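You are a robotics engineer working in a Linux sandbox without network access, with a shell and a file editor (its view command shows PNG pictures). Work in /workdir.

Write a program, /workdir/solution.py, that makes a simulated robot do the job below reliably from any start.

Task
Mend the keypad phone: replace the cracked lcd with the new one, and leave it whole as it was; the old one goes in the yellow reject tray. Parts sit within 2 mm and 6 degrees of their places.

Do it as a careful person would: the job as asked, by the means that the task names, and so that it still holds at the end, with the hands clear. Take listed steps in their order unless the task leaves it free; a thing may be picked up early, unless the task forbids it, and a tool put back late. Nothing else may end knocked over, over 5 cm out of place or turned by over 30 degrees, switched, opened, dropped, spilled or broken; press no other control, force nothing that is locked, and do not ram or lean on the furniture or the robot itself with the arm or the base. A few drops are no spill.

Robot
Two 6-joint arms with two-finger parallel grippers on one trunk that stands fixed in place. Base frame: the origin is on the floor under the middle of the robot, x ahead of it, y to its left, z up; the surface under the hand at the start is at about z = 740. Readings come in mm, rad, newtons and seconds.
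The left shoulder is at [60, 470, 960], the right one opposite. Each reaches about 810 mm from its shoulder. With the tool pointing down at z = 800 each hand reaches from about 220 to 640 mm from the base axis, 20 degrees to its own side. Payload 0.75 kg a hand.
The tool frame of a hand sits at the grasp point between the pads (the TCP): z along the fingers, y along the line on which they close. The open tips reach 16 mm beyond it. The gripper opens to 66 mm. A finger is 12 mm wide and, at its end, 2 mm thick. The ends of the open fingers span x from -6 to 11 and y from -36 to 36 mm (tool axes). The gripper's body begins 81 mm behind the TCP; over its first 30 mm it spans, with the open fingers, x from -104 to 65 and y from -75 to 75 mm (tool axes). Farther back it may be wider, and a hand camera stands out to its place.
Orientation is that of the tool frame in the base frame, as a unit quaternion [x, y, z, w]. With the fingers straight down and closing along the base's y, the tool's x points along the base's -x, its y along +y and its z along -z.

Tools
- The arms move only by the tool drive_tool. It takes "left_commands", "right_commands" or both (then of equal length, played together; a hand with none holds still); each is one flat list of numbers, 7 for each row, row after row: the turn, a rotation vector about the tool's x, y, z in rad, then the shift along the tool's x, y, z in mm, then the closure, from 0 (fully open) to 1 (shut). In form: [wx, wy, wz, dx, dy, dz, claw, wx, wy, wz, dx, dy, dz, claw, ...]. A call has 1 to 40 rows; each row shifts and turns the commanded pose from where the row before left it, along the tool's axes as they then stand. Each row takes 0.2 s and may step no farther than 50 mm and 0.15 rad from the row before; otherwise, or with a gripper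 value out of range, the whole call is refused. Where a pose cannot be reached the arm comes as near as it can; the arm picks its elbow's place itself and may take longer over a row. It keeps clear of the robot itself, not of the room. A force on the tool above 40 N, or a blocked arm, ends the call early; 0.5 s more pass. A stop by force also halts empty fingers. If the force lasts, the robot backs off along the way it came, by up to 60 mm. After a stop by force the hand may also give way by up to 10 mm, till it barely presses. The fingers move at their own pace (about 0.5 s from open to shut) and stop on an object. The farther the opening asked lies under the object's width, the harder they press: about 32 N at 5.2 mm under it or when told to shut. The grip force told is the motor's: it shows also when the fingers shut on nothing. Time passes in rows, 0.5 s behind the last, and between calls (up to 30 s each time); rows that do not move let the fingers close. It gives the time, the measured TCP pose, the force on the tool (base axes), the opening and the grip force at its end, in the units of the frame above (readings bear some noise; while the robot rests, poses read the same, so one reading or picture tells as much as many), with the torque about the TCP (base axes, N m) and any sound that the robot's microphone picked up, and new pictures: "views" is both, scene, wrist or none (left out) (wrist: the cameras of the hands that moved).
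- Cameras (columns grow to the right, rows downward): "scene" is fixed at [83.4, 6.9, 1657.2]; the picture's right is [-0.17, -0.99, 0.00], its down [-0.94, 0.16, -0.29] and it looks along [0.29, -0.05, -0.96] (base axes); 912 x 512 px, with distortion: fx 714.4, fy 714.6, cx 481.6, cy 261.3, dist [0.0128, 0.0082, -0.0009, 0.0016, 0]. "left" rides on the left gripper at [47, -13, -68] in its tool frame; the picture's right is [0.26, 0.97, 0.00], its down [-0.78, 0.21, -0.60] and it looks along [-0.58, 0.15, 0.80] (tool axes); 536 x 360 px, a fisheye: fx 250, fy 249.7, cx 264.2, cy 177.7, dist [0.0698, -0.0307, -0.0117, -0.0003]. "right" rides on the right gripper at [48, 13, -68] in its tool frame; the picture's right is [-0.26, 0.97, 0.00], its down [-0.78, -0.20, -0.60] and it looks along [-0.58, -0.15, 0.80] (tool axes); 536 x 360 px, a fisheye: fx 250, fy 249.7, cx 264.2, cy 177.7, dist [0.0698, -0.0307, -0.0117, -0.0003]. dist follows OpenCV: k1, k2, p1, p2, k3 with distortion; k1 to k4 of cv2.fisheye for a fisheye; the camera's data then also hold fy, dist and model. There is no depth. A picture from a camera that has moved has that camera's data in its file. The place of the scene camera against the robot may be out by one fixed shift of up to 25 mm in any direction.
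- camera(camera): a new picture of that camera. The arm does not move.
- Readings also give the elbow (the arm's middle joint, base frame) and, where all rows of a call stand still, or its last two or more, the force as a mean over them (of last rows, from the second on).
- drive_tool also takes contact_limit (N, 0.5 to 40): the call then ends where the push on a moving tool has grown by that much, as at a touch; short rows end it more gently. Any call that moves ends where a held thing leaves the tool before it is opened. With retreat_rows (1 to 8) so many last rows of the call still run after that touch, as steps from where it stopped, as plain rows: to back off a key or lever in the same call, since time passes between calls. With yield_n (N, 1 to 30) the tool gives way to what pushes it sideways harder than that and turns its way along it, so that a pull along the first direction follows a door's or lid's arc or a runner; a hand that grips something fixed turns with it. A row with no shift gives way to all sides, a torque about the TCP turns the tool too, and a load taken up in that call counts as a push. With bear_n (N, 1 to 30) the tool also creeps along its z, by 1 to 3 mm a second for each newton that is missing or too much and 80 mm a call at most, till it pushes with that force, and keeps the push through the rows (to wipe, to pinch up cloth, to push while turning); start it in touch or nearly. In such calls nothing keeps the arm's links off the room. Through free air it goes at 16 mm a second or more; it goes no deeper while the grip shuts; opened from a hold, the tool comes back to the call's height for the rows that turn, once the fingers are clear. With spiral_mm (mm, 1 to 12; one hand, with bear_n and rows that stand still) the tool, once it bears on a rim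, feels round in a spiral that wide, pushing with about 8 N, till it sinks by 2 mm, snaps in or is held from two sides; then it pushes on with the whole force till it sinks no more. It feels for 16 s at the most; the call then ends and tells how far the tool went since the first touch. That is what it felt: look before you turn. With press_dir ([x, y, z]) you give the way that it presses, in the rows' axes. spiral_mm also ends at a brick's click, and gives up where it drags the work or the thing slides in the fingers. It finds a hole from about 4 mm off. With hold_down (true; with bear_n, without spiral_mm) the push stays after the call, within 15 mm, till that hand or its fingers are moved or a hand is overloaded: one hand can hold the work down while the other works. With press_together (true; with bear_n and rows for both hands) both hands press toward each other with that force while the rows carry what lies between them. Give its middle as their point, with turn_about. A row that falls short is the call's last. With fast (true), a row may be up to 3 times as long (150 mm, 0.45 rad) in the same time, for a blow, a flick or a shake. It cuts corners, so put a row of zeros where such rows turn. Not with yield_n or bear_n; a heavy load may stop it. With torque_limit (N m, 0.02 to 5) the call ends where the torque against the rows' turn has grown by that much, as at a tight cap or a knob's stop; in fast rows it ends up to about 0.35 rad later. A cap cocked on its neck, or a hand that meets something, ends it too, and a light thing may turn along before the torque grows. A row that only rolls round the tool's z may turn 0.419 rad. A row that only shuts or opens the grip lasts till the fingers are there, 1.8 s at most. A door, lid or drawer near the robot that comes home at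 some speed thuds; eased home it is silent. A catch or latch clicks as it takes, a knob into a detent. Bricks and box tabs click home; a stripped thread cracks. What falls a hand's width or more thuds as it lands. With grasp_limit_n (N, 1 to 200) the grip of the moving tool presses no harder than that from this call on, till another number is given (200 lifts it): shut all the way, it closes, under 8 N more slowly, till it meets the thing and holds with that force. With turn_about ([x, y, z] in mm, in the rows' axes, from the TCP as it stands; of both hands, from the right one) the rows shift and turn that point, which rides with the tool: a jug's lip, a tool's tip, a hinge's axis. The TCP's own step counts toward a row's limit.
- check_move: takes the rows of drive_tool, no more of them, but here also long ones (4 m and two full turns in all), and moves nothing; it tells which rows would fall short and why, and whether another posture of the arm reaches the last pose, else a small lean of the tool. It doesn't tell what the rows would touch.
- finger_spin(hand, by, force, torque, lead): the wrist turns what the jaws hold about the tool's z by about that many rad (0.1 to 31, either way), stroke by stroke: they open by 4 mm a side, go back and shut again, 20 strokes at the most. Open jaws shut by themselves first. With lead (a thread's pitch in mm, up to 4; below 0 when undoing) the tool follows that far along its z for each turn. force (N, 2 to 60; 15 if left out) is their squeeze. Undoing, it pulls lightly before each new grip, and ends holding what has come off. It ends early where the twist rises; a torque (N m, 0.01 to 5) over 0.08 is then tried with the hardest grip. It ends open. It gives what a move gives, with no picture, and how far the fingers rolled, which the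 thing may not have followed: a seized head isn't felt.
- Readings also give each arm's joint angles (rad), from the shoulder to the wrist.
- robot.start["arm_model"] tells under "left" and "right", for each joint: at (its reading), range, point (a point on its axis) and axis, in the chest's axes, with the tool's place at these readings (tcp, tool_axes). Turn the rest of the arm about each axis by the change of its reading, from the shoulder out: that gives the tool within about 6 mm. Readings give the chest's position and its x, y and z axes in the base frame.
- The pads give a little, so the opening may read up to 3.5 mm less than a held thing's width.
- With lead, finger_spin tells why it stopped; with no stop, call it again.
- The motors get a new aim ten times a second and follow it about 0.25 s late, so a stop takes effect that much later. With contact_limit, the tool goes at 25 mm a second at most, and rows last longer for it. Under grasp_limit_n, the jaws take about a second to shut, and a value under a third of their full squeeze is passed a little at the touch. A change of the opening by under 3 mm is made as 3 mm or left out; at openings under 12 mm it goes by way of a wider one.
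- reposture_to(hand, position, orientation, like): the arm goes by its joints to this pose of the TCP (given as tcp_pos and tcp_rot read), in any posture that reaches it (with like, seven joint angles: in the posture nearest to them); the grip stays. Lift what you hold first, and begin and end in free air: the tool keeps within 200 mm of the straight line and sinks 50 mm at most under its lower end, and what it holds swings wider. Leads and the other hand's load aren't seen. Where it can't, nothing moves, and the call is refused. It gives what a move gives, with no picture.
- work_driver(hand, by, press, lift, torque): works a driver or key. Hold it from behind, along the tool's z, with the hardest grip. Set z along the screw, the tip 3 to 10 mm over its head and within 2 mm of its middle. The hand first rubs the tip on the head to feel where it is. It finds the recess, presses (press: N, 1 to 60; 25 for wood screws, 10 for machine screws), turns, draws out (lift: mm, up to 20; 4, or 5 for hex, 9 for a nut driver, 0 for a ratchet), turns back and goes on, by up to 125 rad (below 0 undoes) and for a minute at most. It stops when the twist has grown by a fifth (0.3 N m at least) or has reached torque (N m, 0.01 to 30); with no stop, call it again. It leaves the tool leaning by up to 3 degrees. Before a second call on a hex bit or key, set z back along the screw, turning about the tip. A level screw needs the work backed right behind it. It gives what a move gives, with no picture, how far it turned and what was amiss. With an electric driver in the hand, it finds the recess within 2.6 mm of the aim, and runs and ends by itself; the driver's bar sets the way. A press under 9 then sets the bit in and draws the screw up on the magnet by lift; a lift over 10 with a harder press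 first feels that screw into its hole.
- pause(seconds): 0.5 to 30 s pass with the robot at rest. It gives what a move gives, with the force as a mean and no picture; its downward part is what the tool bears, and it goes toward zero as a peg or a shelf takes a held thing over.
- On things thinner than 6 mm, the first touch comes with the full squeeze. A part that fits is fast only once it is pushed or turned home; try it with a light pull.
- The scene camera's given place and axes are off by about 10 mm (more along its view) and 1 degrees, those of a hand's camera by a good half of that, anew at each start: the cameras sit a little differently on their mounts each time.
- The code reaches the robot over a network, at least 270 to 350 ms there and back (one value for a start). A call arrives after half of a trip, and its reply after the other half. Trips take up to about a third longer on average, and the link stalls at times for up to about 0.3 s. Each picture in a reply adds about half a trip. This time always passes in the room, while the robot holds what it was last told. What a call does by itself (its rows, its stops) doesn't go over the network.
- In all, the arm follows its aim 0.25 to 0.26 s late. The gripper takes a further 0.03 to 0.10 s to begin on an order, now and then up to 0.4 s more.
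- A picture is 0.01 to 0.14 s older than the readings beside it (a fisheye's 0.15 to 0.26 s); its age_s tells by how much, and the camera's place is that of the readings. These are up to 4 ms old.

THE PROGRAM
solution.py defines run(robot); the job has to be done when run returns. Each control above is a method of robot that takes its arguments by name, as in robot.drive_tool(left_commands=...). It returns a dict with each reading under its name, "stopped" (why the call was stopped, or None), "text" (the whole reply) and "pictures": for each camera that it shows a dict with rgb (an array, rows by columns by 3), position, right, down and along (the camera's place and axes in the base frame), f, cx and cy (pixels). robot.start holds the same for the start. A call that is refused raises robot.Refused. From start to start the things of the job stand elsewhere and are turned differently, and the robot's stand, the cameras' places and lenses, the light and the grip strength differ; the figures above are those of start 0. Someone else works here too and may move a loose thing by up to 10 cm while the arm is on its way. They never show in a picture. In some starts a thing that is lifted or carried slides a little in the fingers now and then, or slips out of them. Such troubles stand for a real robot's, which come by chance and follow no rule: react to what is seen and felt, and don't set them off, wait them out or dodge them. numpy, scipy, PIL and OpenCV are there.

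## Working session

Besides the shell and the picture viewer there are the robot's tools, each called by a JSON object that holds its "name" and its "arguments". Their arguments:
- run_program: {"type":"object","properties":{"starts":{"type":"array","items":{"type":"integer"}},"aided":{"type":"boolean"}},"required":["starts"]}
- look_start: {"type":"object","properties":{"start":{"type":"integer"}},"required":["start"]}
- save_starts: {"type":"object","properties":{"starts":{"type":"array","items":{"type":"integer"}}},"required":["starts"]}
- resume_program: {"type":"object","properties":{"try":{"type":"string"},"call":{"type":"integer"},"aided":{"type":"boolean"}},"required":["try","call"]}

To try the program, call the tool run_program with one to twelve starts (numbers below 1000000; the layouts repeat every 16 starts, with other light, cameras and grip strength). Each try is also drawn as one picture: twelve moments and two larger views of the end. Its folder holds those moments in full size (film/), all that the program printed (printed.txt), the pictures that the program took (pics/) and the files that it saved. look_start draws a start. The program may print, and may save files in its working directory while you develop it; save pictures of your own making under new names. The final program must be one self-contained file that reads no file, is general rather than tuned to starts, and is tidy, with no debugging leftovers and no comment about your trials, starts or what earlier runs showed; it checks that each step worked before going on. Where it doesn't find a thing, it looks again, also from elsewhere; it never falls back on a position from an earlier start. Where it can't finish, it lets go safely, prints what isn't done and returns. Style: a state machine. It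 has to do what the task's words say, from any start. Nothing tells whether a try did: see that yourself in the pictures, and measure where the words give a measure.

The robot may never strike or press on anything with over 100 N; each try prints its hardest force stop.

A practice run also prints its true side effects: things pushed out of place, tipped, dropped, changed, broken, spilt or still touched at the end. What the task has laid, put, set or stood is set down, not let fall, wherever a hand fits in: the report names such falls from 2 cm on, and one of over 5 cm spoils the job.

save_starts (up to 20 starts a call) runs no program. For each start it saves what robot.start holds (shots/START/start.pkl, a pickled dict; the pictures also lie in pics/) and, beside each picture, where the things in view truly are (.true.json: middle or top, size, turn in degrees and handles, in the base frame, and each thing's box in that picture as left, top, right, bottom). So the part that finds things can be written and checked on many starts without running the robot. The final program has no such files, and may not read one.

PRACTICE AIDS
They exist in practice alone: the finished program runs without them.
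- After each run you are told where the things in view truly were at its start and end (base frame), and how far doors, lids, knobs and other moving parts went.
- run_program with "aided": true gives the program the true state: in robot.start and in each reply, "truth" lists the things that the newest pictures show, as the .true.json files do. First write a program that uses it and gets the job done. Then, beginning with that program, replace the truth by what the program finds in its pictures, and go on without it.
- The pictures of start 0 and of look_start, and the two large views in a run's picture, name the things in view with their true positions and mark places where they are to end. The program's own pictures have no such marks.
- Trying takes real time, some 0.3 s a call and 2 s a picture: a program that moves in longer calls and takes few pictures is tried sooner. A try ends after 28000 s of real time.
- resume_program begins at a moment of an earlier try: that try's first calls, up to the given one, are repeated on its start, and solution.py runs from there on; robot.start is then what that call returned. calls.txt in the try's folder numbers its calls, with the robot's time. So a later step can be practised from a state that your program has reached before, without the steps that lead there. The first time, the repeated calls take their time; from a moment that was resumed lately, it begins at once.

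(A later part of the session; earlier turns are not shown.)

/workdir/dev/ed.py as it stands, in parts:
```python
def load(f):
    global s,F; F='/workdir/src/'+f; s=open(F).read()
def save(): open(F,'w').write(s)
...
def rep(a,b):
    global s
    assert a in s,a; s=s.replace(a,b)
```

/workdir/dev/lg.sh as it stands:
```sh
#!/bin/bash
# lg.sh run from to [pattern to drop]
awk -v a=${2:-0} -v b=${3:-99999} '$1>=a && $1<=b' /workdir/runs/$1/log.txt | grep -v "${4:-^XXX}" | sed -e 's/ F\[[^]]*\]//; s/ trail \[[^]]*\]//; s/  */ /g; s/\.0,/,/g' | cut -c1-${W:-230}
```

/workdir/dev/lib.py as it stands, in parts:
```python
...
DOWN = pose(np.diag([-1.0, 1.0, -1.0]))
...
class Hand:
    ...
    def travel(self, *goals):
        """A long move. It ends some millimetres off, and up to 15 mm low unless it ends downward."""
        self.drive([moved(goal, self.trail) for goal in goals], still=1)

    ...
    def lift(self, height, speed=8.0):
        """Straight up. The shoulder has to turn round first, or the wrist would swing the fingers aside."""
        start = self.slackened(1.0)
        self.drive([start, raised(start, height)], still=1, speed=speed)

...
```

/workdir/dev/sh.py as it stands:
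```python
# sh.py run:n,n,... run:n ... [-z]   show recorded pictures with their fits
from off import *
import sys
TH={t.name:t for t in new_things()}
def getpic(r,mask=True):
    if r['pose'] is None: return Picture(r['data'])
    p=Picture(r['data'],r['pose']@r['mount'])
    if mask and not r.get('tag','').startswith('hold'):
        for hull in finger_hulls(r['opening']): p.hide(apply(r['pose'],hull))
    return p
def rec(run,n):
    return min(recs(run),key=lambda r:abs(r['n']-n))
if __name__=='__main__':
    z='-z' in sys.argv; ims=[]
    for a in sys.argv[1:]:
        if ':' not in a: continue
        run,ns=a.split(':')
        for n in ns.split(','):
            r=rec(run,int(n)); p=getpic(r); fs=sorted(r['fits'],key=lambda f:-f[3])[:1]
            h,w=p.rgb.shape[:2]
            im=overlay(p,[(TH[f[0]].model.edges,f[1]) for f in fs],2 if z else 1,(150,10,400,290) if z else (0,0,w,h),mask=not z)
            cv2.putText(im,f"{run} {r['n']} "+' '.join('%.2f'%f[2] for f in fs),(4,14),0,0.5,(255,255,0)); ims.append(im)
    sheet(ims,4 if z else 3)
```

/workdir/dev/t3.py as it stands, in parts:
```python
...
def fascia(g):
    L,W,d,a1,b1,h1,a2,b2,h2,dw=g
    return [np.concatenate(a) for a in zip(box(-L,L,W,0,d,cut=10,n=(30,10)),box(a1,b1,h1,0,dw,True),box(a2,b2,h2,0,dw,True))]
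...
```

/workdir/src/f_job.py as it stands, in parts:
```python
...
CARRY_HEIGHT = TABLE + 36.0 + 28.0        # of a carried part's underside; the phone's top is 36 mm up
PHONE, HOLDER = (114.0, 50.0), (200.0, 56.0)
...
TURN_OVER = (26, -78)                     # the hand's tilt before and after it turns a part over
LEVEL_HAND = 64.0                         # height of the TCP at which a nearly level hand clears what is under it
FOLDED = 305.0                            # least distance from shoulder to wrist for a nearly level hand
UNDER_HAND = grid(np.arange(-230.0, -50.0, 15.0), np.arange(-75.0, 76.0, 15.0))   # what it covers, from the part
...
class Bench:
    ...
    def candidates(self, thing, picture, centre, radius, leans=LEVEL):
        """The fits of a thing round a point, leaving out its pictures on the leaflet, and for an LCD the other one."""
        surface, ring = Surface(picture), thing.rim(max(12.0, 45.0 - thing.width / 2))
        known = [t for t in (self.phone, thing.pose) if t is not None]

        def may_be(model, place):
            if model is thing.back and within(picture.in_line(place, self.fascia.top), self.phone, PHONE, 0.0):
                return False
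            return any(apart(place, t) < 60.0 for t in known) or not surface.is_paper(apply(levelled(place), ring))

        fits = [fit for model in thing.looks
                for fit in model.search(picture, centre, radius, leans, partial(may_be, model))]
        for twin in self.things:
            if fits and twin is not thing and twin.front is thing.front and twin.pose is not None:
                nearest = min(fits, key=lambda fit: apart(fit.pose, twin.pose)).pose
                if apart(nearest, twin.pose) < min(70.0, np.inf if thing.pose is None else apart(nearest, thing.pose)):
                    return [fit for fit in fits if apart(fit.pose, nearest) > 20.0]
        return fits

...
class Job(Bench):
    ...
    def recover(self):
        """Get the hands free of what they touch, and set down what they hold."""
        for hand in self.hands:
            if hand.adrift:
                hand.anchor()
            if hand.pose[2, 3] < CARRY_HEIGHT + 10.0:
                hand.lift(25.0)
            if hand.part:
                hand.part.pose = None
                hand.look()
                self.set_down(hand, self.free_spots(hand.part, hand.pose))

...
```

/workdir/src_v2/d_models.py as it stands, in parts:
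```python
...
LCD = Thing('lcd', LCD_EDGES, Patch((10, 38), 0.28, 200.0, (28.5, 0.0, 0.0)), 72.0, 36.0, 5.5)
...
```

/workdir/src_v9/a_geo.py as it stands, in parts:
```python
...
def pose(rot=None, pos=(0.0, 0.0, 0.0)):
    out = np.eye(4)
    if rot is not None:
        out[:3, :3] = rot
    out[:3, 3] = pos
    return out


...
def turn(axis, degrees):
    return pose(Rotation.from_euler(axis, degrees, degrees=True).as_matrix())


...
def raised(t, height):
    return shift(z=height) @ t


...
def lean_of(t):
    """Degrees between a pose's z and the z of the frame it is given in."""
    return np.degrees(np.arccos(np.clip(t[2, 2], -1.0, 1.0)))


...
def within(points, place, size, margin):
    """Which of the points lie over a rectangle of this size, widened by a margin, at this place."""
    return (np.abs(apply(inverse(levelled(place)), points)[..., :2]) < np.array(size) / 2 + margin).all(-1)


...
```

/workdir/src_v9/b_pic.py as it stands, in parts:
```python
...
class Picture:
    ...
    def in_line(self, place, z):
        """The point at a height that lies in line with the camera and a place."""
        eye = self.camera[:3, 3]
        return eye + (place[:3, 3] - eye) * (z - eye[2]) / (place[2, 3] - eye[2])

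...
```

```bash
cd /workdir && cat > /tmp/e.py <<'E'
exec(open('/workdir/dev/ed.py').read())
load('f_job.py')
rep("FOLDED = 305.0 ","FOLDED = 348.0 ")
rep('''        known = [t for t in (self.phone, thing.pose) if t is not None]

        def may_be(model, place):
            if model is thing.back and within(picture.in_line(place, self.fascia.top), self.phone, PHONE, 0.0):
                return False
''','''        known = [t for t in (self.phone, thing.pose) if t is not None]
        white = [(self.phone, PHONE)] + [(t.pose, t.footprint) for t in self.things
                                         if t is not thing and t.pose is not None and t.model is t.back]

        def may_be(model, place):
            if model is thing.back and any(within(picture.in_line(place, at[2, 3]), at, size, 0.0)
                                           for at, size in white):
                return False
''')
rep('''"""The fits of a thing round a point, leaving out its pictures on the leaflet, and for an LCD the other one."""''',
    '''"""The fits of a thing round a point, leaving out its pictures on the leaflet, and things that look like it."""''')
rep('''            if hand.pose[2, 3] < CARRY_HEIGHT + 10.0:
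                hand.lift(25.0)
''','''            if lean_of(hand.pose @ DOWN) > 60.0:
                hand.travel(raised(hand.pose @ turn('y', -TURN_OVER[1]), 50.0))
            elif hand.pose[2, 3] < CARRY_HEIGHT + 10.0:
                hand.lift(25.0)
''')
save()
E
python3 /tmp/e.py && ./mk.sh && cd dev && python3 t43.py; awk 'length>120' ../src/*.py; cat ../src/a_geo.py ../src/b_pic.py
```

```text
0 [376.0 30.0] new r n62 [360.0 -330.0] 90 h0 | key l n37 [368.0 280.0] -90 h0 | fas l n74 [368.0 210.0] -90 h0 0.4s
1 [376.0 80.0] new r n70 [368.0 -210.0] 90 h0 | key r n68 [368.0 -210.0] 90 h0 | fas l n69 [368.0 260.0] -90 h0 0.4s
2 [376.0 -20.0] new r n13 [344.0 -390.0] 90 h0 | key r n26 [344.0 -390.0] 90 h0 | fas l n76 [352.0 160.0] -90 h0 0.4s
3 [376.0 130.0] new l n40 [368.0 280.0] -90 h0 | key l n51 [368.0 280.0] -90 h0 | fas l n68 [368.0 310.0] -90 h0 0.4s
4 [426.0 -20.0] new r n145 [362.0 -310.0] 90 h0 | key r n196 [362.0 -320.0] 90 h0 | fas r n245 [362.0 -340.0] 90 h0 0.6s
5 [426.0 80.0] new l n116 [370.0 300.0] -90 h0 | key l n140 [418.0 230.0] -90 h0 | fas l n305 [338.0 120.0] -90 h0 0.7s
6 [376.0 30.0] new l n43 [360.0 180.0] -90 h0 | key l n44 [360.0 180.0] -90 h0 | fas l n74 [368.0 210.0] -90 h0 0.3s
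7 [426.0 30.0] new l n123 [370.0 250.0] -90 h0 | key l n172 [418.0 180.0] -90 h0 | fas l n309 [338.0 80.0] -90 h0 0.4s
8 [376.0 30.0] new r n57 [368.0 -260.0] 90 h0 | key r n56 [376.0 -260.0] 90 h0 | fas l n74 [368.0 210.0] -90 h0 0.4s
9 [376.0 80.0] new l n51 [368.0 230.0] -90 h0 | key l n50 [368.0 230.0] -90 h0 | fas l n69 [368.0 260.0] -90 h0 0.4s
10 [476.0 80.0] new l n276 [412.0 300.0] -90 h0 | key l n321 [468.0 230.0] -90 h0 | fas l n626 [364.0 100.0] -90 h0 0.4s
11 [426.0 -20.0] new r n113 [362.0 -330.0] 90 h0 | key r n155 [362.0 -330.0] 90 h0 | fas r n254 [298.0 -60.0] 90 h0 0.5s
12 [426.0 -70.0] new r n267 [418.0 -290.0] 90 h0 | key r n255 [418.0 -290.0] 90 h0 | fas r n447 [314.0 -70.0] 90 h0 0.7s
13 [376.0 -70.0] new r n30 [360.0 -350.0] 90 h0 | key r n29 [360.0 -350.0] 90 h0 | fas r n29 [360.0 -380.0] 90 h0 0.4s
14 [376.0 -20.0] new r n69 [368.0 -280.0] 90 h0 | key r n80 [368.0 -280.0] 90 h0 | fas r n120 [368.0 -200.0] 90 h0 0.4s
15 [426.0 -70.0] new r n113 [402.0 -360.0] 90 h0 | key r n109 [410.0 -360.0] 90 h0 | fas r n166 [386.0 -400.0] 90 h0 0.3s
"""Replace the cracked LCD of a keypad phone.

The job is a state machine (State, Job and run, at the end of the file): the fascia and the key mat
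come off and are parked, the cracked LCD goes into the tray, and the new LCD, the mat and the fascia
go in. Each step is checked by sight, sound or force, and is begun again if it did not work.

The arms' readings are some millimetres and degrees off, so each hand works by what its own camera
shows: edge models of the things are fitted to the pictures, and a part goes back to the pose that
the same hand, in the same posture, saw its seat at. Lengths are in mm, and poses are 4 x 4 matrices.
"""

import re
from collections import Counter
from contextlib import suppress
from enum import Enum
from functools import partial

import cv2
import numpy as np
from scipy.spatial.transform import Rotation

# ---------------------------------------------------------------- rigid poses

UP = np.array([0.0, 0.0, 1.0])


def pose(rot=None, pos=(0.0, 0.0, 0.0)):
    out = np.eye(4)
    if rot is not None:
        out[:3, :3] = rot
    out[:3, 3] = pos
    return out


def shift(x=0.0, y=0.0, z=0.0):
    return pose(pos=(x, y, z))


def turn(axis, degrees):
    return pose(Rotation.from_euler(axis, degrees, degrees=True).as_matrix())


def inverse(t):
    return pose(t[:3, :3].T, -t[:3, :3].T @ t[:3, 3])


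def apply(t, points):
    return np.asarray(points, float) @ t[:3, :3].T + t[:3, 3]


def apply_each(poses, points):
    return points @ poses[:, :3, :3].transpose(0, 2, 1) + poses[:, None, :3, 3]


def from_twist(v):
    """The pose with rotation vector v[:3] and position v[3:]."""
    return pose(Rotation.from_rotvec(v[:3]).as_matrix(), v[3:])


def to_twist(t):
    return np.r_[Rotation.from_matrix(t[:3, :3]).as_rotvec(), t[:3, 3]]


def gap(goal, now):
    """Turn and shift from one pose to another, in base axes."""
    return np.r_[Rotation.from_matrix(goal[:3, :3] @ now[:3, :3].T).as_rotvec(),
                 goal[:3, 3] - now[:3, 3]]


def moved(t, v):
    """A pose after a turn about its own origin and a shift, in base axes."""
    return pose(Rotation.from_rotvec(v[:3]).as_matrix() @ t[:3, :3], t[:3, 3] + v[3:])


def raised(t, height):
    return shift(z=height) @ t


def yaw_of(t):
    return np.degrees(np.arctan2(t[1, 0], t[0, 0]))


def lean_of(t):
    """Degrees between a pose's z and the z of the frame it is given in."""
    return np.degrees(np.arccos(np.clip(t[2, 2], -1.0, 1.0)))


def lying(x, y, z, yaw):
    return shift(x, y, z) @ turn('z', yaw)


def levelled(t):
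    return lying(*t[:3, 3], yaw_of(t))


def with_height(t, z):
    return raised(t, z - t[2, 3])


def apart(a, b):
    """The level distance between two poses."""
    return np.hypot(*(a[:2, 3] - b[:2, 3]))


def within(points, place, size, margin):
    """Which of the points lie over a rectangle of this size, widened by a margin, at this place."""
    return (np.abs(apply(inverse(levelled(place)), points)[..., :2]) < np.array(size) / 2 + margin).all(-1)


def wrapped(degrees):
    return (degrees + 180.0) % 360.0 - 180.0


def grid(xs, ys, z=0.0):
    return np.stack(np.meshgrid(xs, ys, z), -1).reshape(-1, 3)


def unit(v):
    return v / (np.linalg.norm(v, axis=-1, keepdims=True) + 1e-12)


# ------------------------------------------------------------------- pictures

class Picture:
    """A picture with its lens, and the camera's pose in the base frame."""

    def __init__(self, data, camera=None):
        self.rgb = cv2.GaussianBlur(np.asarray(data['rgb'], np.float32), (0, 0), 0.6)
        self.focal = np.array([data['f'], data.get('fy', data['f'])], float)
        self.centre = np.array([data['cx'], data['cy']], float)
        self.dist = np.r_[np.asarray(data.get('dist', []), float), np.zeros(5)]
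        self.fisheye = data.get('model') == 'fisheye'
        if camera is None:
            u, _, v = np.linalg.svd(np.array([data['right'], data['down'], data['along']], float).T)
            camera = pose(u @ v, data['position'])
        self.camera = camera
        height, width = self.rgb.shape[:2]
        self.clear = np.zeros((height, width), np.uint8)
        self.clear[3:-3, 3:-3] = 1
        if self.fisheye:
            v, u = np.ogrid[:height, :width]
            self.clear[np.hypot(u - self.centre[0], v - self.centre[1]) > 1.02 * self.focal[0]] = 0

    def pixels(self, points):
        """Pixels of points given in the camera's frame."""
        p, k = np.asarray(points, float), self.dist
        if self.fisheye:
            r = np.hypot(p[..., 0], p[..., 1]) + 1e-9
            t = np.minimum(np.arctan2(r, p[..., 2]), 1.35)
            t2 = t * t
            xy = p[..., :2] * (t * (1 + t2 * (k[0] + t2 * (k[1] + t2 * (k[2] + t2 * k[3])))) / r)[..., None]
        else:
            depth = np.maximum(p[..., 2], 1.0)
            a, b = np.clip(p[..., 0] / depth, -2, 2), np.clip(p[..., 1] / depth, -2, 2)
            r2 = a * a + b * b
            s = 1 + r2 * (k[0] + r2 * (k[1] + r2 * k[4]))
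            xy = np.stack([a * s + 2 * k[2] * a * b + k[3] * (r2 + 2 * a * a),
                           b * s + k[2] * (r2 + 2 * b * b) + 2 * k[3] * a * b], -1)
        return xy * self.focal + self.centre

    def project(self, points):
        """Pixels of points given in the base frame."""
        return self.pixels(apply(inverse(self.camera), points))

    def in_line(self, place, z):
        """The point at a height that lies in line with the camera and a place."""
        eye = self.camera[:3, 3]
        return eye + (place[:3, 3] - eye) * (z - eye[2]) / (place[2, 3] - eye[2])

    def hide(self, points, margin=3):
        """Mark the convex hull of these base-frame points as hiding what lies behind."""
        points = np.asarray(points, float)
        between = [(1 - a) * points[:, None] + a * points[None] for a in (0.0, 0.25, 0.5)]
        hull = cv2.convexHull(np.round(self.project(np.reshape(between, (-1, 3)))).astype(np.int32))
        cv2.fillConvexPoly(self.clear, hull, 0)
        cv2.polylines(self.clear, [hull], True, 0, 2 * margin + 1)

    def is_clear(self, uv):
        height, width = self.clear.shape
        u = np.clip(np.round(uv[..., 0]).astype(int), 0, width - 1)
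        v = np.clip(np.round(uv[..., 1]).astype(int), 0, height - 1)
        return self.clear[v, u] > 0

    def colours(self, points):
        """The colours seen at base-frame points, and which of them are in view."""
        uv = self.project(points)
        return sample(self.rgb, uv), self.is_clear(uv)


def sample(image, uv):
    """Bilinear samples of an image at an array of pixels of any shape."""
    flat = uv.reshape(-1, 2).astype(np.float32)
    count = len(flat)
    flat = np.vstack([flat, np.zeros((-count % 512, 2), np.float32)]).reshape(-1, 512, 2)
    out = cv2.remap(image, flat[..., 0], flat[..., 1], cv2.INTER_LINEAR, borderMode=cv2.BORDER_REPLICATE)
    return out.reshape((-1,) + image.shape[2:])[:count].reshape(uv.shape[:-1] + image.shape[2:])


def find_edges(image, uv, normal, tint, reach):
    """Along each normal: the offset and height of the steepest fall of the tinted value."""
    steps = np.arange(-reach - 1.5, reach + 1.51, 0.5)
    side = normal[:, ::-1] * [1, -1]
    line = uv[:, None] + steps[None, :, None] * normal[:, None]
    colours = sum(sample(image, line + a * side[:, None]) for a in (-1, 0, 1)) / 3
    profile = np.einsum('nkc,nc->nk', colours, tint)
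    fall = (profile[:, :-4] - profile[:, 4:] + profile[:, 1:-3] - profile[:, 3:-1]) / 1.5
    steps = steps[2:-2]
    peak = np.zeros(fall.shape, bool)
    peak[:, 1:-1] = (fall[:, 1:-1] >= fall[:, :-2]) & (fall[:, 1:-1] >= fall[:, 2:])
    merit = np.where(peak, np.sqrt(np.maximum(fall, 0)) * np.exp(-0.5 * (steps / reach) ** 2), 0)
    at = np.clip(merit.argmax(1), 1, len(steps) - 2)
    rows = np.arange(len(uv))
    a, b, c = fall[rows, at - 1], fall[rows, at], fall[rows, at + 1]
    offset = steps[at] + 0.5 * np.clip(0.5 * (a - c) / np.minimum(a - 2 * b + c, -1e-6), -1, 1)
    return offset, np.where(peak[rows, at], b, 0)
```

{"name": "run_program", "arguments": {"starts": [48,49,50,51,52,53,54,55,56,57], "aided": true}}

```text
start 48: the program ran to its end; ended at 548 s after 312 calls; force stops 0; side effects: none; picture: runs/043_start48/film.png
truly, at the start (base frame, mm): key mat middle [376.0, 3.0, 772.0], turned -90.0 degrees; keypad phone body middle [376.0, 30.0, 764.0], turned -90.0 degrees; new lcd middle [496.0, 260.0, 754.0], turned -78.0 degrees; fascia middle [376.0, 30.0, 770.0], turned -90.0 degrees; cracked lcd middle [376.0, 50.0, 770.0], turned -90.0 degrees; yellow reject tray top [366.0, -208.0, 744.0], turned -65.0 degrees; reject tray middle [366.0, -208.0, 751.0], turned -65.0 degrees; keypad leaflet middle [577.0, -61.0, 873.0], turned -94.0 degrees; spares board middle [494.0, 267.0, 746.0], turned -78.0 degrees; black test plug middle [395.0, -470.0, 745.0], turned -90.0 degrees
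truly, at the end (base frame, mm): key mat middle [376.0, 3.0, 772.0], turned -90.0 degrees; keypad phone body middle [376.0, 30.0, 764.0], turned -90.0 degrees; new lcd middle [376.0, 50.0, 770.0], turned -90.0 degrees; fascia middle [376.0, 30.0, 770.0], turned -90.0 degrees; cracked lcd middle [373.0, -208.0, 746.0], turned -141.0 degrees; yellow reject tray top [366.0, -207.0, 744.0], turned -65.0 degrees; black test lead middle [268.0, -520.0, 742.0]; black test plug middle [395.0, -470.0, 745.0], turned -90.0 degrees; black test plug middle [395.0, -570.0, 745.0], turned -90.0 degrees; reject tray middle [366.0, -207.0, 751.0], turned -65.0 degrees; supply switch middle [536.0, -553.0, 817.0], slid to 0.0 (shut 0.0, open 14.0); spares board middle [494.0, 267.0, 746.0], turned -78.0 degrees
truly, parts that move: supply switch slides from 0 (shut) to 14 (open) mm: 0 at the start, 0 to 0 on the way, 0 at the end
While trying to fit the key mat: the key mat has moved.
The phone is mended.

start 49: the program ran to its end; ended at 390 s after 204 calls; force stops 0; side effects: none; picture: runs/043_start49/film.png
truly, at the start (base frame, mm): key mat middle [376.0, 53.0, 772.0], turned -90.0 degrees; keypad phone body middle [376.0, 80.0, 764.0], turned -90.0 degrees; new lcd middle [278.0, 168.0, 754.0], turned -66.0 degrees; fascia middle [376.0, 80.0, 770.0], turned -90.0 degrees; cracked lcd middle [376.0, 100.0, 770.0], turned -90.0 degrees; yellow reject tray top [351.0, -85.0, 744.0], turned -116.0 degrees; reject tray middle [351.0, -85.0, 751.0], turned -116.0 degrees; spares board middle [275.0, 174.0, 746.0], turned -66.0 degrees; keypad leaflet middle [614.0, 11.0, 873.0], turned -84.0 degrees
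truly, at the end (base frame, mm): key mat middle [289.0, 69.0, 744.0], turned 40.0 degrees; keypad phone body middle [376.0, 80.0, 764.0], turned -90.0 degrees; new lcd middle [260.0, 137.0, 750.0], turned -53.0 degrees; fascia middle [350.0, 259.0, 743.0], turned -90.0 degrees; cracked lcd middle [354.0, -89.0, 746.0], turned -71.0 degrees; yellow reject tray top [352.0, -86.0, 744.0], turned -116.0 degrees; black test lead middle [268.0, -470.0, 742.0]; black test plug middle [395.0, -420.0, 745.0], turned -90.0 degrees; black test plug middle [395.0, -520.0, 745.0], turned -90.0 degrees; supply switch middle [536.0, -503.0, 817.0], slid to 0.0 (shut 0.0, open 14.0); spares board middle [275.0, 174.0, 746.0], turned -66.0 degrees
truly, parts that move: supply switch slides from 0 (shut) to 14 (open) mm: 0 at the start, 0 to 0 on the way, 0 at the end
While trying to take the key mat off: the key mat slipped out of the fingers.
While trying to fit the new LCD: the new LCD slipped out of the fingers.
Cannot fit the new LCD: there is no room within reach for the new LCD.
Not done: fit the new LCD; fit the key mat; fit the fascia.

start 50: the program ran to its end; ended at 584 s after 334 calls; force stops 0; side effects: none; picture: runs/043_start50/film.png
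truly, at the start (base frame, mm): key mat middle [376.0, -47.0, 772.0], turned -90.0 degrees; keypad phone body middle [376.0, -20.0, 764.0], turned -90.0 degrees; new lcd middle [397.0, 142.0, 754.0], turned -53.0 degrees; fascia middle [376.0, -20.0, 770.0], turned -90.0 degrees; cracked lcd middle [376.0, 0.0, 770.0], turned -90.0 degrees; yellow reject tray top [320.0, -284.0, 744.0], turned -88.0 degrees; reject tray middle [320.0, -284.0, 751.0], turned -88.0 degrees; spares board middle [393.0, 147.0, 746.0], turned -53.0 degrees; keypad leaflet middle [594.0, -58.0, 873.0], turned -94.0 degrees; black test plug middle [395.0, -520.0, 745.0], turned -90.0 degrees; black test lead middle [268.0, -570.0, 742.0]; supply switch middle [536.0, -603.0, 817.0], slid to 0.0 (shut 0.0, open 14.0)
truly, at the end (base frame, mm): key mat middle [376.0, -46.0, 772.0], turned -90.0 degrees; keypad phone body middle [376.0, -20.0, 764.0], turned -90.0 degrees; new lcd middle [376.0, 0.0, 770.0], turned -90.0 degrees; fascia middle [376.0, -20.0, 770.0], turned -90.0 degrees; cracked lcd middle [320.0, -280.0, 746.0], turned -148.0 degrees; yellow reject tray top [320.0, -284.0, 744.0], turned -88.0 degrees; black test lead middle [268.0, -570.0, 742.0]; reject tray middle [320.0, -284.0, 751.0], turned -88.0 degrees; black test plug middle [395.0, -520.0, 745.0], turned -90.0 degrees; black test plug middle [395.0, -620.0, 745.0], turned -90.0 degrees; supply switch middle [536.0, -603.0, 817.0], slid to 0.0 (shut 0.0, open 14.0); spares board middle [393.0, 148.0, 746.0], turned -53.0 degrees
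truly, parts that move: supply switch slides from 0 (shut) to 14 (open) mm: 0 at the start, 0 to 0 on the way, 0 at the end
The key mat did not go home.
The phone is mended.

start 51: the program ran to its end; ended at 505 s after 294 calls; force stops 0; side effects: none; picture: runs/043_start51/film.png
truly, at the start (base frame, mm): key mat middle [376.0, 104.0, 772.0], turned -90.0 degrees; keypad phone body middle [376.0, 130.0, 764.0], turned -90.0 degrees; new lcd middle [333.0, 344.0, 754.0], turned -120.0 degrees; fascia middle [376.0, 130.0, 770.0], turned -90.0 degrees; cracked lcd middle [376.0, 150.0, 770.0], turned -90.0 degrees; yellow reject tray top [373.0, -145.0, 744.0], turned -121.0 degrees; reject tray middle [373.0, -145.0, 751.0], turned -121.0 degrees; spares board middle [337.0, 350.0, 746.0], turned -120.0 degrees; keypad leaflet middle [638.0, 38.0, 873.0], turned -106.0 degrees; black test plug middle [395.0, -370.0, 745.0], turned -90.0 degrees; black test lead middle [268.0, -420.0, 742.0]
truly, at the end (base frame, mm): key mat middle [376.0, 103.0, 772.0], turned -90.0 degrees; keypad phone body middle [376.0, 130.0, 764.0], turned -90.0 degrees; new lcd middle [376.0, 150.0, 770.0], turned -90.0 degrees; fascia middle [376.0, 130.0, 770.0], turned -90.0 degrees; cracked lcd middle [378.0, -150.0, 746.0], turned -61.0 degrees; yellow reject tray top [373.0, -146.0, 744.0], turned -121.0 degrees; black test lead middle [268.0, -420.0, 742.0]; spares board middle [337.0, 350.0, 746.0], turned -120.0 degrees; black test plug middle [395.0, -470.0, 745.0], turned -90.0 degrees; black test plug middle [395.0, -370.0, 745.0], turned -90.0 degrees; supply switch middle [536.0, -453.0, 817.0], slid to 0.0 (shut 0.0, open 14.0);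 reject tray middle [373.0, -146.0, 751.0], turned -121.0 degrees
truly, parts that move: supply switch slides from 0 (shut) to 14 (open) mm: 0 at the start, 0 to 0 on the way, 0 at the end
The phone is mended.

start 52: the program ran to its end; ended at 524 s after 298 calls; force stops 0; side effects: none; picture: runs/043_start52/film.png
truly, at the start (base frame, mm): key mat middle [426.0, -47.0, 772.0], turned -90.0 degrees; keypad phone body middle [426.0, -20.0, 764.0], turned -90.0 degrees; new lcd middle [352.0, 119.0, 754.0], turned -58.0 degrees; fascia middle [426.0, -20.0, 770.0], turned -90.0 degrees; cracked lcd middle [426.0, 0.0, 770.0], turned -90.0 degrees; yellow reject tray top [425.0, -213.0, 744.0], turned -59.0 degrees; reject tray middle [425.0, -213.0, 751.0], turned -59.0 degrees; spares board middle [348.0, 125.0, 746.0], turned -58.0 degrees; keypad leaflet middle [707.0, -92.0, 873.0], turned -75.0 degrees; black test plug middle [445.0, -520.0, 745.0], turned -90.0 degrees
truly, at the end (base frame, mm): key mat middle [426.0, -46.0, 772.0], turned -90.0 degrees; keypad phone body middle [426.0, -20.0, 764.0], turned -90.0 degrees; new lcd middle [426.0, 0.0, 770.0], turned -90.0 degrees; fascia middle [426.0, -20.0, 770.0], turned -90.0 degrees; cracked lcd middle [421.0, -209.0, 746.0], turned -148.0 degrees; yellow reject tray top [426.0, -213.0, 744.0], turned -58.0 degrees; black test lead middle [318.0, -570.0, 742.0]; black test plug middle [445.0, -520.0, 745.0], turned -90.0 degrees; black test plug middle [445.0, -620.0, 745.0], turned -90.0 degrees; reject tray middle [426.0, -213.0, 751.0], turned -58.0 degrees; spares board middle [348.0, 125.0, 746.0], turned -58.0 degrees; supply switch middle [586.0, -603.0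, 817.0], slid to 0.0 (shut 0.0, open 14.0)
truly, parts that move: supply switch slides from 0 (shut) to 14 (open) mm: 0 at the start, 0 to 0 on the way, 0 at the end
The phone is mended.

start 53: the program ran to its end; ended at 579 s after 343 calls; force stops 0; side effects: none; picture: runs/043_start53/film.png
truly, at the start (base frame, mm): key mat middle [426.0, 53.0, 772.0], turned -90.0 degrees; keypad phone body middle [426.0, 80.0, 764.0], turned -90.0 degrees; new lcd middle [359.0, 332.0, 754.0], turned -56.0 degrees; fascia middle [426.0, 80.0, 770.0], turned -90.0 degrees; cracked lcd middle [426.0, 100.0, 770.0], turned -90.0 degrees; yellow reject tray top [543.0, -161.0, 744.0], turned -100.0 degrees; spares board middle [356.0, 338.0, 746.0], turned -56.0 degrees; reject tray middle [543.0, -161.0, 751.0], turned -100.0 degrees; black test plug middle [445.0, -420.0, 745.0], turned -90.0 degrees; black test lead middle [318.0, -470.0, 742.0]; keypad leaflet middle [746.0, 24.0, 873.0], turned -96.0 degrees
truly, at the end (base frame, mm): key mat middle [426.0, 53.0, 772.0], turned -90.0 degrees; keypad phone body middle [426.0, 80.0, 764.0], turned -90.0 degrees; new lcd middle [426.0, 100.0, 770.0], turned -90.0 degrees; fascia middle [426.0, 80.0, 770.0], turned -90.0 degrees; cracked lcd middle [546.0, -159.0, 746.0], turned -145.0 degrees; yellow reject tray top [544.0, -161.0, 744.0], turned -100.0 degrees; black test lead middle [318.0, -470.0, 742.0]; spares board middle [356.0, 338.0, 746.0], turned -56.0 degrees; black test plug middle [445.0, -420.0, 745.0], turned -90.0 degrees; black test plug middle [445.0, -520.0, 745.0], turned -90.0 degrees; supply switch middle [586.0, -503.0, 817.0], slid to 0.0 (shut 0.0, open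 14.0)
truly, parts that move: supply switch slides from 0 (shut) to 14 (open) mm: 0 at the start, 0 to 0 on the way, 0 at the end
While trying to fit the new LCD: the new LCD slipped out of the fingers.
The phone is mended.

start 54: the program ran to its end; ended at 491 s after 284 calls; force stops 0; side effects: none; picture: runs/043_start54/film.png
truly, at the start (base frame, mm): key mat middle [376.0, 4.0, 772.0], turned -90.0 degrees; keypad phone body middle [376.0, 30.0, 764.0], turned -90.0 degrees; new lcd middle [333.0, 262.0, 754.0], turned -126.0 degrees; fascia middle [376.0, 30.0, 770.0], turned -90.0 degrees; cracked lcd middle [376.0, 50.0, 770.0], turned -90.0 degrees; yellow reject tray top [346.0, -138.0, 744.0], turned -99.0 degrees; reject tray middle [346.0, -138.0, 751.0], turned -99.0 degrees; spares board middle [337.0, 267.0, 746.0], turned -126.0 degrees; keypad leaflet middle [593.0, 45.0, 873.0], turned -97.0 degrees
truly, at the end (base frame, mm): key mat middle [376.0, 3.0, 772.0], turned -90.0 degrees; keypad phone body middle [376.0, 30.0, 764.0], turned -90.0 degrees; new lcd middle [376.0, 50.0, 770.0], turned -90.0 degrees; fascia middle [376.0, 30.0, 770.0], turned -90.0 degrees; cracked lcd middle [353.0, -145.0, 746.0], turned -144.0 degrees; yellow reject tray top [346.0, -137.0, 744.0], turned -99.0 degrees; black test lead middle [268.0, -520.0, 742.0]; black test plug middle [395.0, -470.0, 745.0], turned -90.0 degrees; spares board middle [337.0, 267.0, 746.0], turned -126.0 degrees; black test plug middle [395.0, -570.0, 745.0], turned -90.0 degrees; supply switch middle [536.0, -553.0, 817.0], slid to 0.0 (shut 0.0, open 14.0); reject tray middle [346.0, -137.0, 751.0], turned -99.0 degrees
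truly, parts that move: supply switch slides from 0 (shut) to 14 (open) mm: 0 at the start, 0 to 0 on the way, 0 at the end
The phone is mended.

start 55: the program ran to its end; ended at 620 s after 341 calls; force stops 0; side effects: none; picture: runs/043_start55/film.png
truly, at the start (base frame, mm): key mat middle [426.0, 4.0, 772.0], turned -90.0 degrees; keypad phone body middle [426.0, 30.0, 764.0], turned -90.0 degrees; new lcd middle [345.0, 238.0, 754.0], turned -110.0 degrees; fascia middle [426.0, 30.0, 770.0], turned -90.0 degrees; cracked lcd middle [426.0, 50.0, 770.0], turned -90.0 degrees; yellow reject tray top [383.0, -204.0, 744.0], turned -94.0 degrees; reject tray middle [383.0, -204.0, 751.0], turned -94.0 degrees; spares board middle [347.0, 245.0, 746.0], turned -110.0 degrees
truly, at the end (base frame, mm): key mat middle [426.0, 3.0, 772.0], turned -90.0 degrees; keypad phone body middle [426.0, 30.0, 764.0], turned -90.0 degrees; new lcd middle [426.0, 50.0, 770.0], turned -90.0 degrees; fascia middle [426.0, 30.0, 770.0], turned -90.0 degrees; cracked lcd middle [390.0, -211.0, 746.0], turned -149.0 degrees; yellow reject tray top [383.0, -204.0, 744.0], turned -94.0 degrees; black test lead middle [318.0, -520.0, 742.0]; black test plug middle [445.0, -470.0, 745.0], turned -90.0 degrees; spares board middle [347.0, 245.0, 746.0], turned -110.0 degrees; black test plug middle [445.0, -570.0, 745.0], turned -90.0 degrees; reject tray middle [383.0, -204.0, 751.0], turned -94.0 degrees; supply switch middle [586.0, -553.0, 817.0], slid to 0.0 (shut 0.0, open 14.0)
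truly, parts that move: supply switch slides from 0 (shut) to 14 (open) mm: 0 at the start, 0 to 0 on the way, 0 at the end
While trying to take the fascia off: the fascia slipped out of the fingers.
While trying to take the fascia off: the fascia was hemmed in and had to be drawn clear.
The phone is mended.

start 56: the program ran to its end; ended at 565 s after 328 calls; force stops 0; side effects: none; picture: runs/043_start56/film.png
truly, at the start (base frame, mm): key mat middle [376.0, 3.0, 772.0], turned -90.0 degrees; keypad phone body middle [376.0, 30.0, 764.0], turned -90.0 degrees; new lcd middle [320.0, 155.0, 754.0], turned -97.0 degrees; fascia middle [376.0, 30.0, 770.0], turned -90.0 degrees; cracked lcd middle [376.0, 50.0, 770.0], turned -90.0 degrees; yellow reject tray top [345.0, -155.0, 744.0], turned -71.0 degrees; spares board middle [321.0, 162.0, 746.0], turned -97.0 degrees; reject tray middle [345.0, -155.0, 751.0], turned -71.0 degrees; keypad leaflet middle [604.0, 71.0, 873.0], turned -81.0 degrees
truly, at the end (base frame, mm): key mat middle [376.0, 3.0, 772.0], turned -90.0 degrees; keypad phone body middle [376.0, 30.0, 764.0], turned -90.0 degrees; new lcd middle [376.0, 50.0, 770.0], turned -90.0 degrees; fascia middle [376.0, 30.0, 770.0], turned -90.0 degrees; cracked lcd middle [339.0, -151.0, 746.0], turned -130.0 degrees; yellow reject tray top [346.0, -155.0, 744.0], turned -71.0 degrees; black test lead middle [268.0, -520.0, 742.0]; black test plug middle [395.0, -470.0, 745.0], turned -90.0 degrees; black test plug middle [395.0, -570.0, 745.0], turned -90.0 degrees; supply switch middle [536.0, -553.0, 817.0], slid to 0.0 (shut 0.0, open 14.0); spares board middle [321.0, 162.0, 746.0], turned -97.0 degrees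; reject tray middle [346.0, -155.0, 751.0], turned -71.0 degrees
truly, parts that move: supply switch slides from 0 (shut) to 14 (open) mm: 0 at the start, 0 to 0 on the way, 0 at the end
The phone is mended.

start 57: the program ran to its end; ended at 521 s after 308 calls; force stops 0; side effects: none; picture: runs/043_start57/film.png
truly, at the start (base frame, mm): key mat middle [376.0, 54.0, 772.0], turned -90.0 degrees; keypad phone body middle [376.0, 80.0, 764.0], turned -90.0 degrees; new lcd middle [323.0, 258.0, 754.0], turned -74.0 degrees; fascia middle [376.0, 80.0, 770.0], turned -90.0 degrees; cracked lcd middle [376.0, 100.0, 770.0], turned -90.0 degrees; yellow reject tray top [342.0, -118.0, 744.0], turned -74.0 degrees; spares board middle [321.0, 265.0, 746.0], turned -74.0 degrees; reject tray middle [342.0, -118.0, 751.0], turned -74.0 degrees; keypad leaflet middle [676.0, -8.0, 873.0], turned -96.0 degrees
truly, at the end (base frame, mm): key mat middle [376.0, 53.0, 772.0], turned -90.0 degrees; keypad phone body middle [376.0, 80.0, 764.0], turned -90.0 degrees; new lcd middle [376.0, 100.0, 770.0], turned -90.0 degrees; fascia middle [376.0, 80.0, 770.0], turned -90.0 degrees; cracked lcd middle [343.0, -118.0, 746.0], turned -68.0 degrees; yellow reject tray top [342.0, -119.0, 744.0], turned -74.0 degrees; black test lead middle [268.0, -470.0, 742.0]; black test plug middle [395.0, -420.0, 745.0], turned -90.0 degrees; black test plug middle [395.0, -520.0, 745.0], turned -90.0 degrees; spares board middle [321.0, 265.0, 746.0], turned -74.0 degrees; supply switch middle [536.0, -503.0, 817.0], slid to 0.0 (shut 0.0, open 14.0); reject tray middle [342.0, -119.0, 751.0], turned -74.0 degrees
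truly, parts that move: supply switch slides from 0 (shut) to 14 (open) mm: 0 at the start, 0 to 0 on the way, 0 at the end
The phone is mended.
```

```bash
cd /workdir && W=210 dev/lg.sh 043_start49 176 210; cd dev; python3 sh.py 043_start49:183,195,200,204
```

```text
 176 land l [274.8 163.1 847.5] op 65.8 miss [-0.9 2.0 -4.4][0.8 0.3 -0.3]
 177 SIGHT new LCD 0.80/125 S 0.83/129 off 0.7 [272.0 168.4 757.4] yaw -63.8 rp [-1.9 -0.2] tips [2.7 -2.3 73.8] TRUE [278, 168, 754.0] y-66.0 t0 [752, 757.0]
 177 PICK new LCD left tilt 0 strain [372.6 -9.9]
 179 land l [274.9 165.9 786.2] op 47.6 miss [-0.9 -0.5 0.2][0.1 -0.1 0.1]
 180 SIGHT new LCD 0.85/130 off 1.7 [272.7 169.9 757.5] yaw -63.5 rp [-1.2 -0.0] tips [0.8 -0.6 12.4] TRUE [278, 168, 754.0] y-66.0 t0 [752, 757.0]
 181 land l [274.9 166.8 781.1] op 47.6 miss [-0.3 -0.0 0.0][-0.0 -0.1 -0.1]
 186 sink True l [274.1 167.5 771.8] op 47.6 miss [0.5 -0.7 0.3][-0.4 -0.2 -0.1] load 0.0
 187 SIGHT new LCD 0.87/132 off 0.4 [272.6 169.9 757.3] yaw -63.2 rp [-0.6 -0.2] tips [-1.0 -0.1 -1.7] TRUE [278, 168, 754.0] y-66.0 t0 [752, 757.0]
 188 open 0.0 l [274.0 167.7 771.4] op 34.8 30.5
 189 lift l [273.7 168.8 789.1] op 34.8 by [-0.3 1.1 17.7][0.0 0.0 0.0]
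 190 HOLD new LCD 0.81/121 [1.1 0.1 1.8] yaw 0.0 rp [0.3 -0.7] TRUE [277, 168, 772.0] y-66.0 t0 [769, 774.0]
 191 !! stopped in row 6 (left hand): the held thing left the tool; the commanded pose is now the measured one ['stopped in row 6 (left hand): the held thing left the tool; the commanded pose is now the measure
 191 MISHAP the new LCD slipped out of the fingers 
 191 ===== recover t 355.2 wall 239 cpu 28
 192 ===== fit_lcd t 356.3 wall 239 cpu 28
 193 fly l [271.6 128.1 836.2] op 0.0 goal [273.1 120.5 851.5] floor 834 lane inf strain [417.0 -22.3]
 195 land l [275.3 121.2 830.6] op 66.1 miss [-2.2 -0.7 0.9][-0.7 0.1 0.2]
 196 SIGHT new LCD 0.07/-7x S 0.81/123 S 0.80/9x off 36.0 [251.8 136.1 752.9] yaw -50.1 rp [15.3 -4.5] tips [27.8 25.9 54.5] TRUE [260, 137, 750.0] y-53.0 t17 [741, 760.0]
 197 fly l [256.2 135.2 849.8] op 66.1 goal [256.0 133.3 858.9] floor 834 lane inf strain [400.5 9.2]
 198 land l [256.4 134.6 839.8] op 66.1 miss [-0.4 -1.3 -0.9][0.5 -0.1 0.2]
 199 SIGHT new LCD 0.84/114 S 0.84/114 S 0.83/42x off 2.0 [252.5 136.2 751.7] yaw -50.3 rp [13.7 -5.3] tips [6.7 18.8 68.9] TRUE [260, 137, 750.0] y-53.0 t17 [741, 760.0]
 200 fly l [231.0 428.3 1030.5] op 66.1 goal [230.0 430.0 1030.0] floor 844 lane inf strain [322.6 13.5]
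 201 fly r [261.9 123.9 849.3] op 66.1 goal [261.6 125.1 857.6] floor 834 lane inf strain [581.0 59.8]
 202 land r [262.4 124.2 831.5] op 66.1 miss [-0.8 0.9 6.1][0.5 0.1 0.2]
 203 SIGHT new LCD 0.88/138 S 0.88/138 S 0.82/11x off 15.0 [253.1 149.9 756.9] yaw -51.5 rp [17.2 -2.9] tips [27.8 10.7 56.2] TRUE [260, 137, 750.0] y-53.0 t17 [741, 760.0]
 203 ===== withdraw t 382.6 wall 255 cpu 31
 203 ===== recover t 382.6 wall 255 cpu 31
 204 fly r [230.2 -426.1 1036.8] op 66.1 goal [230.0 -430.0 1030.0] floor 844 lane inf strain [328.0 -13.4]
 204 end wall 257
```

View /workdir/pics/m.png

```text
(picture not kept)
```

```bash
cd /workdir && dev/sum.sh 043 | cut -c1-420
```

```text
== 043_start48  312 end wall 316
   33:fas.l0 71:key.l0 121:cra.r-16 170:new.l0 <8+5 12.8N snap [0.2 0.1 -0.3]> 217:key.l0 
   MISHAP@220 the key mat has moved
   228:key.l0 <2+1 7.5N [0.4 0.3 -0.3]> 268:fas.l0 <7+10 20.6N snap [0.3 0.3 -0.6]>
== 043_start49  204 end wall 257
   29:fas.l0 62:key.l0 
   MISHAP@86 the key mat slipped out of the fingers
   98:key.l0 141:cra.l-12 177:new.l0 
   MISHAP@191 the new LCD slipped out of the fingers
  
== 043_start50  334 end wall 345
   27:fas.r0 59:key.r0 114:cra.r0 165:new.l0 <4+9 19.0N snap [0.0 0.3 -0.1]> 209:key.r0 <3+3 12.1N [-0.7 0.6 -0.6]> 248:key.r0 <11+8 7.2N [-0.3 -0.1 -0.3]> 295:fas.r0 <4+9 19.2N snap [-0.1 0.2 -0.2]>
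== 043_start51  294 end wall 333
   36:fas.l0 78:key.l0 131:cra.l-24 164:new.l0 <3+3 13.7N snap [0.2 0.0 -0.6]> 202:key.l0 <11+7 9.6N [0.0 -0.2 -0.5]> 251:fas.l0 <7+8 20.8N snap [0.1 0.4 -0.4]>
== 043_start52  298 end wall 309
   30:fas.r-4 63:key.r0 116:cra.r-8 166:new.l-12 <6+7 14.3N snap [0.6 0.1 -0.3]> 210:key.r0 <4+4 7.4N [-0.4 0.7 -0.1]> 252:fas.r-4 <5+11 18.9N snap [0.1 0.4 -0.5]>
== 043_start53  343 end wall 336
   26:fas.l0 58:key.l0 103:cra.l0 145:cra.r-4 180:new.l0 
   MISHAP@193 the new LCD slipped out of the fingers
   204:new.l0 <11+7 14.7N snap [-0.3 0.5 -0.5]> 253:key.l0 <2+4 8.7N [0.8 0.3 0.1]> 290:fas.l0
== 043_start54  284 end wall 297
   35:fas.l0 70:key.l0 125:cra.r-16 160:new.l0 <1+6 14.4N snap [-0.2 0.5 -0.3]> 199:key.l0 <9+2 7.1N [0.2 0.5 -0.3]> 237:fas.l0 <9+9 17.1N snap [-0.0 0.3 -0.4]>
== 043_start55  341 end wall 362
   37:fas.l0 
   MISHAP@48 the fascia slipped out of the fingers
   54:fas.l0 {54 DRAG fascia [370.3 25.4 744.4] yaw -95.6 rp [1.7 2.4]} 
   MISHAP@81 the fascia was hemmed in and had to be drawn clear
   86:fas.l0 118:key.l-4 173:cra.r-24 218:new.l0 <3+4 9.3N snap [0.1 0.6 -0.2]> 259:key.l-4 <1+5 7.1N [0.4 0.6 0.2]> 294:fas.l0 <7+11 19.7N snap [0.3 0.5 -0.3]>
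== 043_start56  328 end wall 329
   35:fas.l0 73:key.l0 142:cra.r-16 192:new.l0 <6+5 9.9N snap [0.3 0.1 -0.1]> 238:key.l0 <12+5 8.4N [0.2 0.1 -0.3]> 287:fas.l0 <3+8 20.5N snap [0.1 0.4 -0.4]>
== 043_start57  308 end wall 318
   35:fas.l0 73:key.l0 121:cra.l-20 168:new.l0 <10+2 5.7N snap [0.0 0.3 0.1]> 211:key.l0 <10+5 8.1N [0.4 0.4 -0.2]> 269:fas.l0 <3+7 20.3N snap [0.0 0.3 -0.5]>
```

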